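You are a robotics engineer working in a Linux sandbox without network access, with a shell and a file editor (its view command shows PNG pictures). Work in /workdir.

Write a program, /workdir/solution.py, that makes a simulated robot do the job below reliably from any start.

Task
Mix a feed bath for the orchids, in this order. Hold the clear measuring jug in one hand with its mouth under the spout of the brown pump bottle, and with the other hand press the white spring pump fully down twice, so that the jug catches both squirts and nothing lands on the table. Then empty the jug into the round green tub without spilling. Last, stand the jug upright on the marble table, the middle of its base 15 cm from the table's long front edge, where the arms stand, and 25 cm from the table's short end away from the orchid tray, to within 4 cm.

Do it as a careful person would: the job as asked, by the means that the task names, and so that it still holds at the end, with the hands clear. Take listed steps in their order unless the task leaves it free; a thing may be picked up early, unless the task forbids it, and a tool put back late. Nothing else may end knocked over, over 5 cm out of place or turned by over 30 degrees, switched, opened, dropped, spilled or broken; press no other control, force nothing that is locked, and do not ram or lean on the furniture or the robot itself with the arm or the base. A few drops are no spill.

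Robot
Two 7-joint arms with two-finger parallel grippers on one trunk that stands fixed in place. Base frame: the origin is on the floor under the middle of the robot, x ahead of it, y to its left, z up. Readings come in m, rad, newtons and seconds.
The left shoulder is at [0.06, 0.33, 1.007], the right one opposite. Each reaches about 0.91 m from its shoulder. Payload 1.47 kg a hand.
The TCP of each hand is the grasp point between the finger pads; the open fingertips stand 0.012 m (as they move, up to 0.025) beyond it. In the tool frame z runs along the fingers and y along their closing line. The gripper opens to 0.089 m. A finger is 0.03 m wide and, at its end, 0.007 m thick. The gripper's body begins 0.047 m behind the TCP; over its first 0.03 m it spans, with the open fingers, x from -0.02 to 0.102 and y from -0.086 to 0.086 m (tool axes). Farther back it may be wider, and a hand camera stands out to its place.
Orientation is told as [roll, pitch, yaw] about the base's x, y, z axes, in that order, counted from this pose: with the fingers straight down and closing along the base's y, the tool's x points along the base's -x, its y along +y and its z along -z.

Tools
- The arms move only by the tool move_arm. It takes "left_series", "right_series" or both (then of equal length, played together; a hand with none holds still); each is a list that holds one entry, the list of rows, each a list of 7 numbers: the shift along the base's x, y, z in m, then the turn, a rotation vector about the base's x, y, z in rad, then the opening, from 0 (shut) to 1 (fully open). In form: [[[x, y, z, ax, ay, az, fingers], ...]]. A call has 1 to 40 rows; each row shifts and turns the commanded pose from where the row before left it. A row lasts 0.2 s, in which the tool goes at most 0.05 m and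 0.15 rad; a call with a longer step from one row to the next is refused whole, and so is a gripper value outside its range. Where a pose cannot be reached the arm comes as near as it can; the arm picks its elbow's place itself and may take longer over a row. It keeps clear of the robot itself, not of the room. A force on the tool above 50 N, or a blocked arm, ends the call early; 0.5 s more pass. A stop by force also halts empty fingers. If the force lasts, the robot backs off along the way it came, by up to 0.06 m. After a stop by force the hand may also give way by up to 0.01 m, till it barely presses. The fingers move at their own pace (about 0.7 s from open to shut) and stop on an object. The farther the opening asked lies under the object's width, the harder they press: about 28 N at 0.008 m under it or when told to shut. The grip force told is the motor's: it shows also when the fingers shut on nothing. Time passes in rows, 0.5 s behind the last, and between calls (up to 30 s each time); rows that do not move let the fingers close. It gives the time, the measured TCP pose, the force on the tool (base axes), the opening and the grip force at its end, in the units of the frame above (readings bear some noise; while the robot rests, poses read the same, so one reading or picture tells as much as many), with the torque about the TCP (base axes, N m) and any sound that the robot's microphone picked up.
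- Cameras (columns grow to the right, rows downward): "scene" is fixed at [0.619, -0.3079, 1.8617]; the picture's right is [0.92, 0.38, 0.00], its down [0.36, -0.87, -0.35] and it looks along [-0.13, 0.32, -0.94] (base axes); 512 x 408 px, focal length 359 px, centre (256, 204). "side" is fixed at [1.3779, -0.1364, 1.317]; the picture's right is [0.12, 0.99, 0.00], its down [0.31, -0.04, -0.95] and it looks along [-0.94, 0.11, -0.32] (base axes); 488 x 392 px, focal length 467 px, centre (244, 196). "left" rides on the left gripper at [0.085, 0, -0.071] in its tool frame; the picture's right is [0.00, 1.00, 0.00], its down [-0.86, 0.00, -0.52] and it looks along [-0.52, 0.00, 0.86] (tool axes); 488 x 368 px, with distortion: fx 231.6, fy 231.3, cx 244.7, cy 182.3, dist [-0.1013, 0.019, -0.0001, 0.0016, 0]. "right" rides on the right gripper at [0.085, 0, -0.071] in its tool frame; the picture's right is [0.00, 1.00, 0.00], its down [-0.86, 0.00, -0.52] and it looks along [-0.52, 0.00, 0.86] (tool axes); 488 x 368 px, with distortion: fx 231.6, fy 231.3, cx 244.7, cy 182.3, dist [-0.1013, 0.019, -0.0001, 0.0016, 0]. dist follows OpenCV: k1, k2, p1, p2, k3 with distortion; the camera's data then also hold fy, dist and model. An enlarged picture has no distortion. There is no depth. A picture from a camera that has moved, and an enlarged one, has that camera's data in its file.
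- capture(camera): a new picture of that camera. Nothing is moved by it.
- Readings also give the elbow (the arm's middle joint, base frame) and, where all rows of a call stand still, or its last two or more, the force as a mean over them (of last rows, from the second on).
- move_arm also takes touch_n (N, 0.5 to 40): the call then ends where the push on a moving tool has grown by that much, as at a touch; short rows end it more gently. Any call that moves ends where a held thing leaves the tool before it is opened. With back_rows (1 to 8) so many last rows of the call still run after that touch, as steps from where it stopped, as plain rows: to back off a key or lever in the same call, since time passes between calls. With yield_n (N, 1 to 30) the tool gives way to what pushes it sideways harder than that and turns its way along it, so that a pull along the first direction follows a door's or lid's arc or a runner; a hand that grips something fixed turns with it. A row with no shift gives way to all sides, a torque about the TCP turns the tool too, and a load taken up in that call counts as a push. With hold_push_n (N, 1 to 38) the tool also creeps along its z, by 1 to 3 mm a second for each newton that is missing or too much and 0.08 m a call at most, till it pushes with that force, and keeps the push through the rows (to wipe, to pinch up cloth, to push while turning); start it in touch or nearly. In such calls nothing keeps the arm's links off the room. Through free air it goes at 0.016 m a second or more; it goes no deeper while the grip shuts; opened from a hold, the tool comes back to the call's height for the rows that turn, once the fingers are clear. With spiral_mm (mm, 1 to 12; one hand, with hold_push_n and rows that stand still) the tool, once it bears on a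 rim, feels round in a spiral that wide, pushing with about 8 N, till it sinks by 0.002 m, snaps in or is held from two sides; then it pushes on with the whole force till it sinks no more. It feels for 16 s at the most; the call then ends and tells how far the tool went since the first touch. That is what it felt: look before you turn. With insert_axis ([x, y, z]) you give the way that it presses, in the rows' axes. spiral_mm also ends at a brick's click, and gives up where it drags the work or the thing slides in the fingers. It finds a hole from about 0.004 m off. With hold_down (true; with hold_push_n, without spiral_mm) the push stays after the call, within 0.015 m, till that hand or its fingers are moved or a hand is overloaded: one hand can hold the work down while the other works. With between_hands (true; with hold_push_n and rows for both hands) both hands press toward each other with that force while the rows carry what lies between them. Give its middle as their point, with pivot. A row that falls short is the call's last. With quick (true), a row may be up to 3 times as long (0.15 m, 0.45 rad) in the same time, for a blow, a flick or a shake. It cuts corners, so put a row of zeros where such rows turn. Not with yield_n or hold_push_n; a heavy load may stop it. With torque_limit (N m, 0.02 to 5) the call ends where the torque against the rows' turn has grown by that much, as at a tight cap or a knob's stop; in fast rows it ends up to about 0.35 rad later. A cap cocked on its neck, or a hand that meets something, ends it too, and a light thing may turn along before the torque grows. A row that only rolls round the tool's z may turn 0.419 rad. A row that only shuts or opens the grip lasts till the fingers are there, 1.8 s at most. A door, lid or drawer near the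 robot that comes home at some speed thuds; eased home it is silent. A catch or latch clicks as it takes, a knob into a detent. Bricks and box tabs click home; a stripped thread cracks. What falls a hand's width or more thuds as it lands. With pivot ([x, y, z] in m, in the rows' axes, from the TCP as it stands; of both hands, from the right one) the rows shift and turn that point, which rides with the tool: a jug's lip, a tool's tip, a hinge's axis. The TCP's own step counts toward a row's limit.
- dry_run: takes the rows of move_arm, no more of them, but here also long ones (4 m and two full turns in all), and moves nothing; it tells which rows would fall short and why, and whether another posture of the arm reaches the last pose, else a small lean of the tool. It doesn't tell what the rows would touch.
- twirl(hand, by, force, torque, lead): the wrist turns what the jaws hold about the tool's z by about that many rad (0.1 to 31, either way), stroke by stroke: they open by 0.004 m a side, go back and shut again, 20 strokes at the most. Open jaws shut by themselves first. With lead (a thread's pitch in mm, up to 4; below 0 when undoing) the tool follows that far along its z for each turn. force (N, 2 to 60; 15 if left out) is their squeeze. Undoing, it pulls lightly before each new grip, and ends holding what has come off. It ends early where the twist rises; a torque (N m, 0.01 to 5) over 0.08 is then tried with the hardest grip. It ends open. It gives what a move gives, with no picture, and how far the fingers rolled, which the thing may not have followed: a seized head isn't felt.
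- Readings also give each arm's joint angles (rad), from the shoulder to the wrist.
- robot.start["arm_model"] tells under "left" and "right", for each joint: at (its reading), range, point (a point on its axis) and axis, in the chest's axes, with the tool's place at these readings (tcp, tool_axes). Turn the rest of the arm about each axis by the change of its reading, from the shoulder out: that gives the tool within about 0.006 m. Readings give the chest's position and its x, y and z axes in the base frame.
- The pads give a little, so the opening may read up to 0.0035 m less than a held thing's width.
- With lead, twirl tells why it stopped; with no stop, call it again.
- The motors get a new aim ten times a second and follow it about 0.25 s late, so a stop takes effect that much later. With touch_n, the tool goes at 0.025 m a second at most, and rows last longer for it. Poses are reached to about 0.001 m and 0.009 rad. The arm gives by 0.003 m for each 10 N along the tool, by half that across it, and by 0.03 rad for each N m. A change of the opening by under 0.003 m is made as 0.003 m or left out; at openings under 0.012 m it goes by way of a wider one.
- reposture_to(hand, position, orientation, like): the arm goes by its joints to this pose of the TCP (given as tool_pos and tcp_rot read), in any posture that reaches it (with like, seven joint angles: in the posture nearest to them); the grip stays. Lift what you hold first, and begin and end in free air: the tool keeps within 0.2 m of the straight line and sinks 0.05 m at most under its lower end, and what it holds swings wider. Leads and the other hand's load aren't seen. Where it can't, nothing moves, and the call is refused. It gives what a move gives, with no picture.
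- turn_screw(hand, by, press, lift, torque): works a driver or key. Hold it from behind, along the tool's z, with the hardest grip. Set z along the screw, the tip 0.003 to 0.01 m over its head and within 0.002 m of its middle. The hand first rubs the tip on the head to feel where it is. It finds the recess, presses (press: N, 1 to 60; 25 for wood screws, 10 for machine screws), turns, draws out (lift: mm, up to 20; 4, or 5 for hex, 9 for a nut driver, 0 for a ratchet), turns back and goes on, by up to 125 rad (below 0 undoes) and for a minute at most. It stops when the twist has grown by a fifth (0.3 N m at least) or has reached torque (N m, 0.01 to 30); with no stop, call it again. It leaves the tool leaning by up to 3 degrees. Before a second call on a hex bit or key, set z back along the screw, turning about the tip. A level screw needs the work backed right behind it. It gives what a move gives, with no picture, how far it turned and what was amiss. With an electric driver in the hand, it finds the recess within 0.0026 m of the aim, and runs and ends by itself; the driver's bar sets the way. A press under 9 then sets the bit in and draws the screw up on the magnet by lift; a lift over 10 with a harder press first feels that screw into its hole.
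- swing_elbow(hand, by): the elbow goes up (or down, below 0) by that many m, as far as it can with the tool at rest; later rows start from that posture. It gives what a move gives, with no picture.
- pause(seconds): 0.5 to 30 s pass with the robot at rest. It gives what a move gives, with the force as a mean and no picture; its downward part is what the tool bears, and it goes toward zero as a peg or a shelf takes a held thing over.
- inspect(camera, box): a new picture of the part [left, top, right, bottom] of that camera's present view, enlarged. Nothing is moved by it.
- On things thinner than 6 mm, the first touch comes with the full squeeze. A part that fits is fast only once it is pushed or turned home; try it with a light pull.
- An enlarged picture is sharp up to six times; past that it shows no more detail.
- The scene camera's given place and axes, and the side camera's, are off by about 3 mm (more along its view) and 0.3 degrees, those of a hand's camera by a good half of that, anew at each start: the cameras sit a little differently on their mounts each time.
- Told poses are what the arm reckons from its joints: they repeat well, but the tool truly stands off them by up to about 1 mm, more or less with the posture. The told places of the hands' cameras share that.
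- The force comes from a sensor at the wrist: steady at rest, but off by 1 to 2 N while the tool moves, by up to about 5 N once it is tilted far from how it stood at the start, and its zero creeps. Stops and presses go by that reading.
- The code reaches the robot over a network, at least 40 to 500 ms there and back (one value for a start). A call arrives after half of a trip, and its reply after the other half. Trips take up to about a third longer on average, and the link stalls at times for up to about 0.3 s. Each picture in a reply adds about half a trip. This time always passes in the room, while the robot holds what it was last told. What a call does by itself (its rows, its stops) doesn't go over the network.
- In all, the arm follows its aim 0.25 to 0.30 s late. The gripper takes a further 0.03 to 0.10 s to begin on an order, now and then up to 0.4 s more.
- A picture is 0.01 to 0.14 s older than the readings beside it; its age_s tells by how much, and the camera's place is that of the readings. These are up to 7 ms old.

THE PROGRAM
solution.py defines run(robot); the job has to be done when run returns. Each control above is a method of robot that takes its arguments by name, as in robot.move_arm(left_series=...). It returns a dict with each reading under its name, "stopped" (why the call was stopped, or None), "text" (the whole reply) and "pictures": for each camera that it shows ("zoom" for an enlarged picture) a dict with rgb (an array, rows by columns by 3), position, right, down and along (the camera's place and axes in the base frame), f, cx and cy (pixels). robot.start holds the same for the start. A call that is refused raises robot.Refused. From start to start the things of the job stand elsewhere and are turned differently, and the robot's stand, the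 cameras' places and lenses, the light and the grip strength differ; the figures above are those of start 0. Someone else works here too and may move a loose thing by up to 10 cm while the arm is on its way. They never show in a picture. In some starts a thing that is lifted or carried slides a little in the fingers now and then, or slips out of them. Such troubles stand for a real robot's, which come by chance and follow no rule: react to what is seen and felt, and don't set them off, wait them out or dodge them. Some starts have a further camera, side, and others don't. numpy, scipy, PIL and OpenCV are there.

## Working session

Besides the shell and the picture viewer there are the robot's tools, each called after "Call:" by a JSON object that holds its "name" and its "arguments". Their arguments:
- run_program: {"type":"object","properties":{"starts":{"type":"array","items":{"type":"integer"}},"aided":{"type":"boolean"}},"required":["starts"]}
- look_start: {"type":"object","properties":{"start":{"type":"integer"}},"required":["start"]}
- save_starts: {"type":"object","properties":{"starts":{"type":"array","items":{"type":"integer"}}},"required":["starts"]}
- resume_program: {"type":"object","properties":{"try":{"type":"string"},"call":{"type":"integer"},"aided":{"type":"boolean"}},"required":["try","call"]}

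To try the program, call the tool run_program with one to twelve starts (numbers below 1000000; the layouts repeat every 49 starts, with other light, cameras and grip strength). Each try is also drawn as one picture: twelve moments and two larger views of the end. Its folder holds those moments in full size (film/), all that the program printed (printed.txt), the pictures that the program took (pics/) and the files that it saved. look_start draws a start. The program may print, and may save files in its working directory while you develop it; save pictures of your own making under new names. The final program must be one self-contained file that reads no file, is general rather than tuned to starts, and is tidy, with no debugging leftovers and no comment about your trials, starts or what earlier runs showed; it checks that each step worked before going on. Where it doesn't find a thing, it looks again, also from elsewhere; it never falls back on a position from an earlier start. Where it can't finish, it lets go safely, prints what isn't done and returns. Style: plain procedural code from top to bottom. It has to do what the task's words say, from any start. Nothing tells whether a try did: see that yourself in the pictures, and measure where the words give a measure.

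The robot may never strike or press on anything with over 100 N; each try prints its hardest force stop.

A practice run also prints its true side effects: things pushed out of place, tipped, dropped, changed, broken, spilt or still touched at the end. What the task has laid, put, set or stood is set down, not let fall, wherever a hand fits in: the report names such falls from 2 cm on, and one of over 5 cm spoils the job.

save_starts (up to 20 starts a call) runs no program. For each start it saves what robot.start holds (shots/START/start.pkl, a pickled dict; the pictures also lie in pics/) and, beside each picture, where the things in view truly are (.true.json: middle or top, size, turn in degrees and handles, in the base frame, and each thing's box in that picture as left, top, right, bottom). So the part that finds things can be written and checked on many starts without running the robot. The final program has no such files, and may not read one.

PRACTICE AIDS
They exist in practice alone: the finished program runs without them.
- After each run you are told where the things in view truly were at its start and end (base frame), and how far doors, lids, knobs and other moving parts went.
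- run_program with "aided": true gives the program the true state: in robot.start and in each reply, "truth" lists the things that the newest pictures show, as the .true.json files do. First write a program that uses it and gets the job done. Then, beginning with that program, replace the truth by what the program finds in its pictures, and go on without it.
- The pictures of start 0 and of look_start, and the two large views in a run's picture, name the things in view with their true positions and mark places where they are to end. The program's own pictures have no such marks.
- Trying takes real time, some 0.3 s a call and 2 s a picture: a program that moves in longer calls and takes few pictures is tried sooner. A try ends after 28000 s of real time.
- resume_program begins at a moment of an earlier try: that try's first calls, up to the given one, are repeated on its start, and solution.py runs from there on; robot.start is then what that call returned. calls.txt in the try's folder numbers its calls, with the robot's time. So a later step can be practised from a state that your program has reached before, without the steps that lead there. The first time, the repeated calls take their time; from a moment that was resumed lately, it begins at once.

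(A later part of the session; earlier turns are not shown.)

View /workdir/check_021.png

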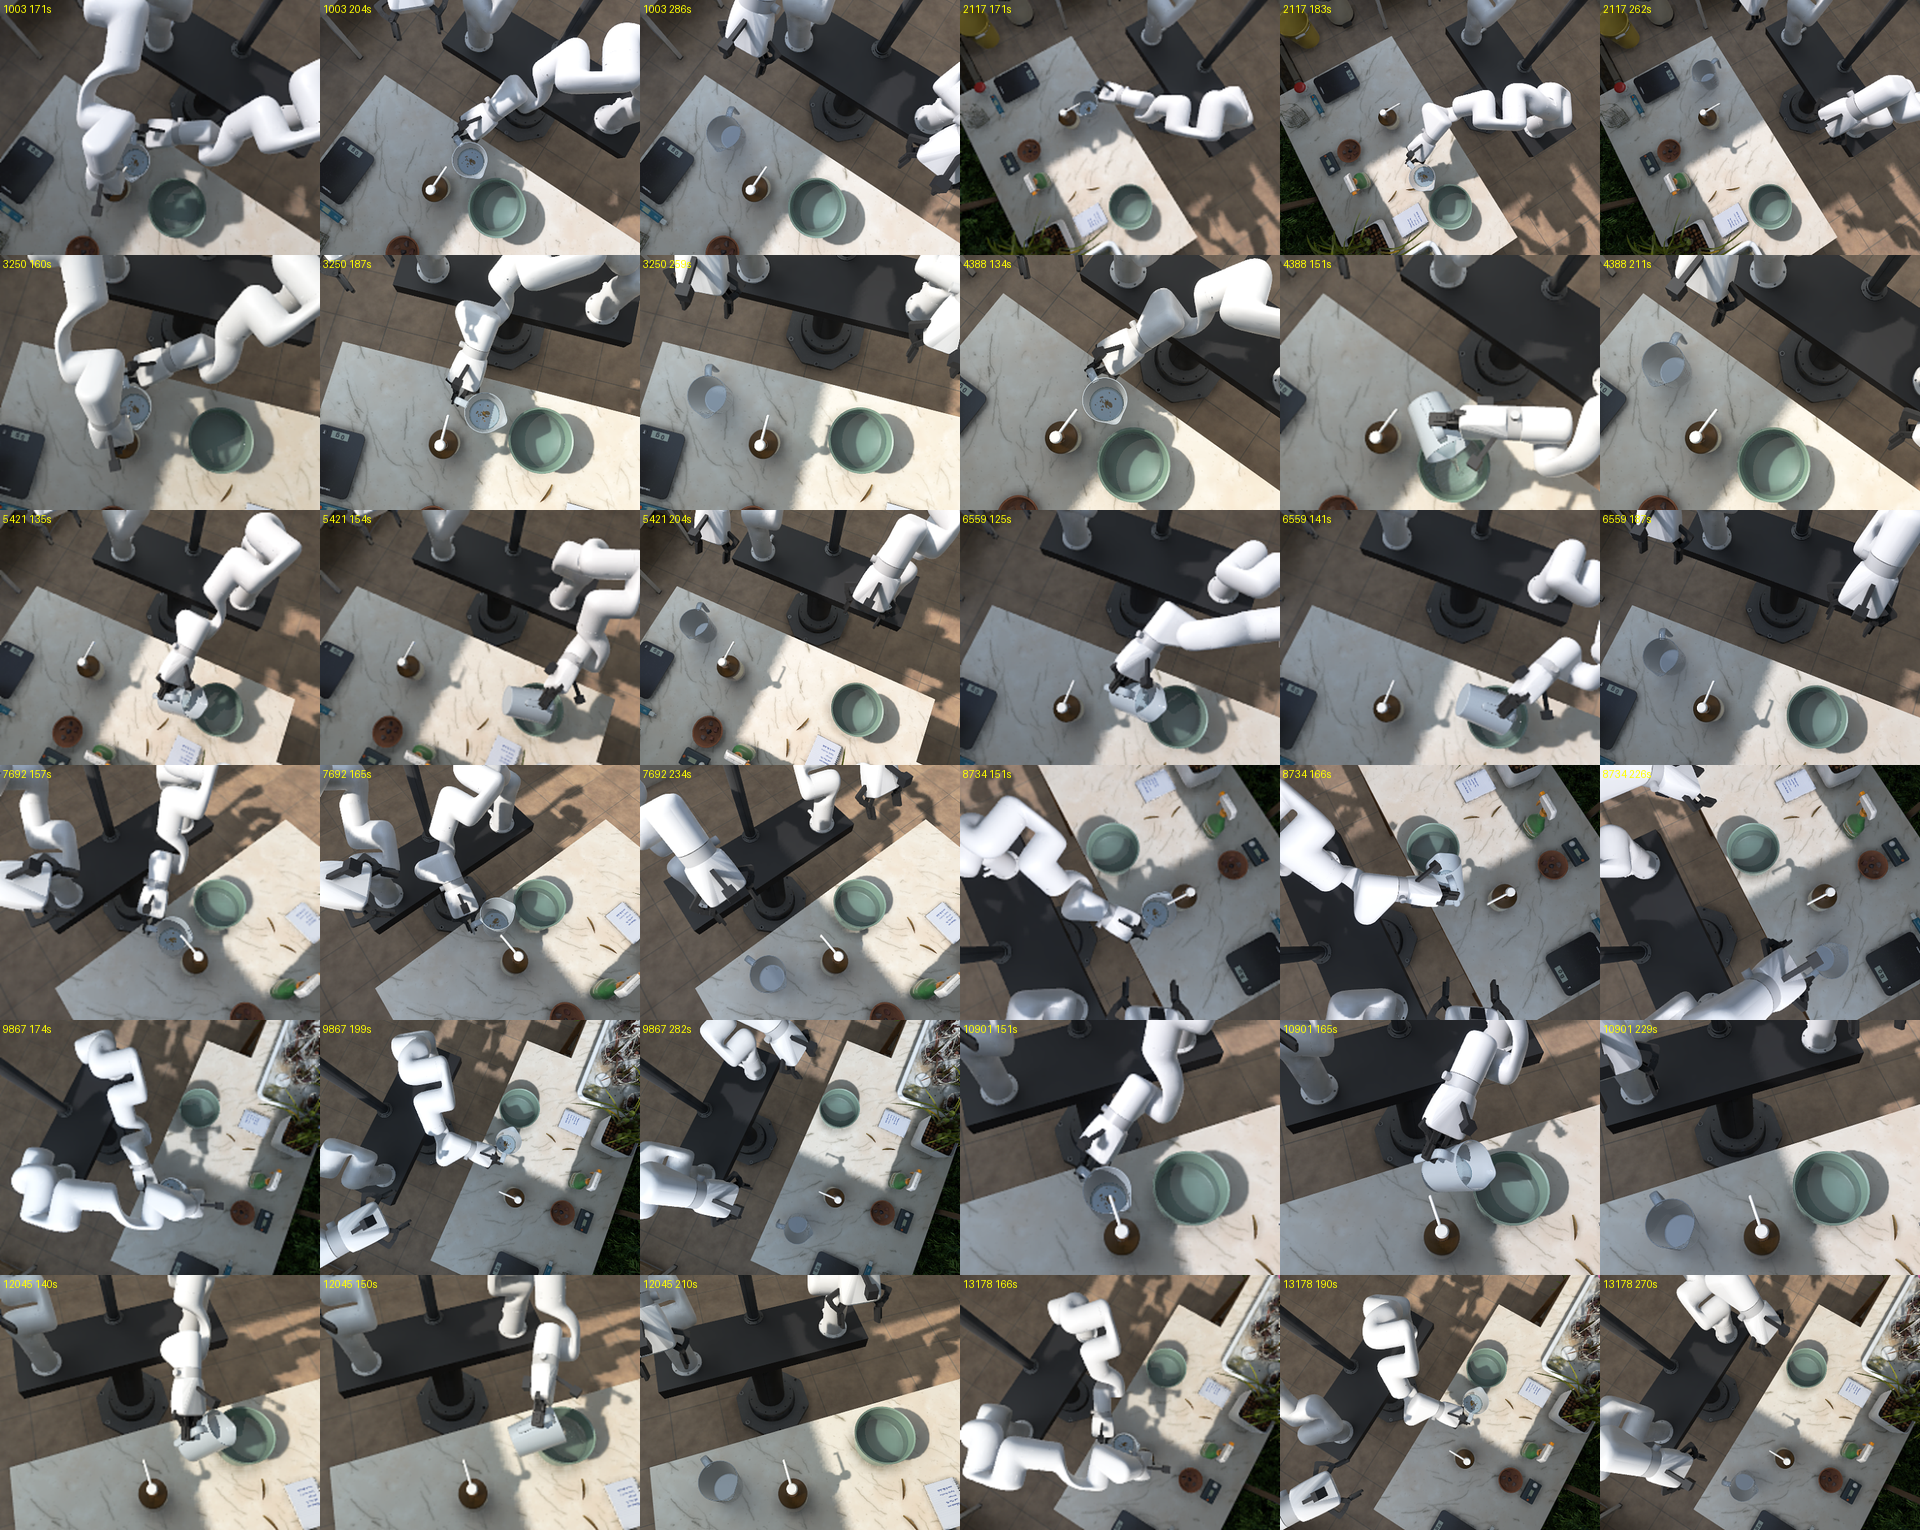

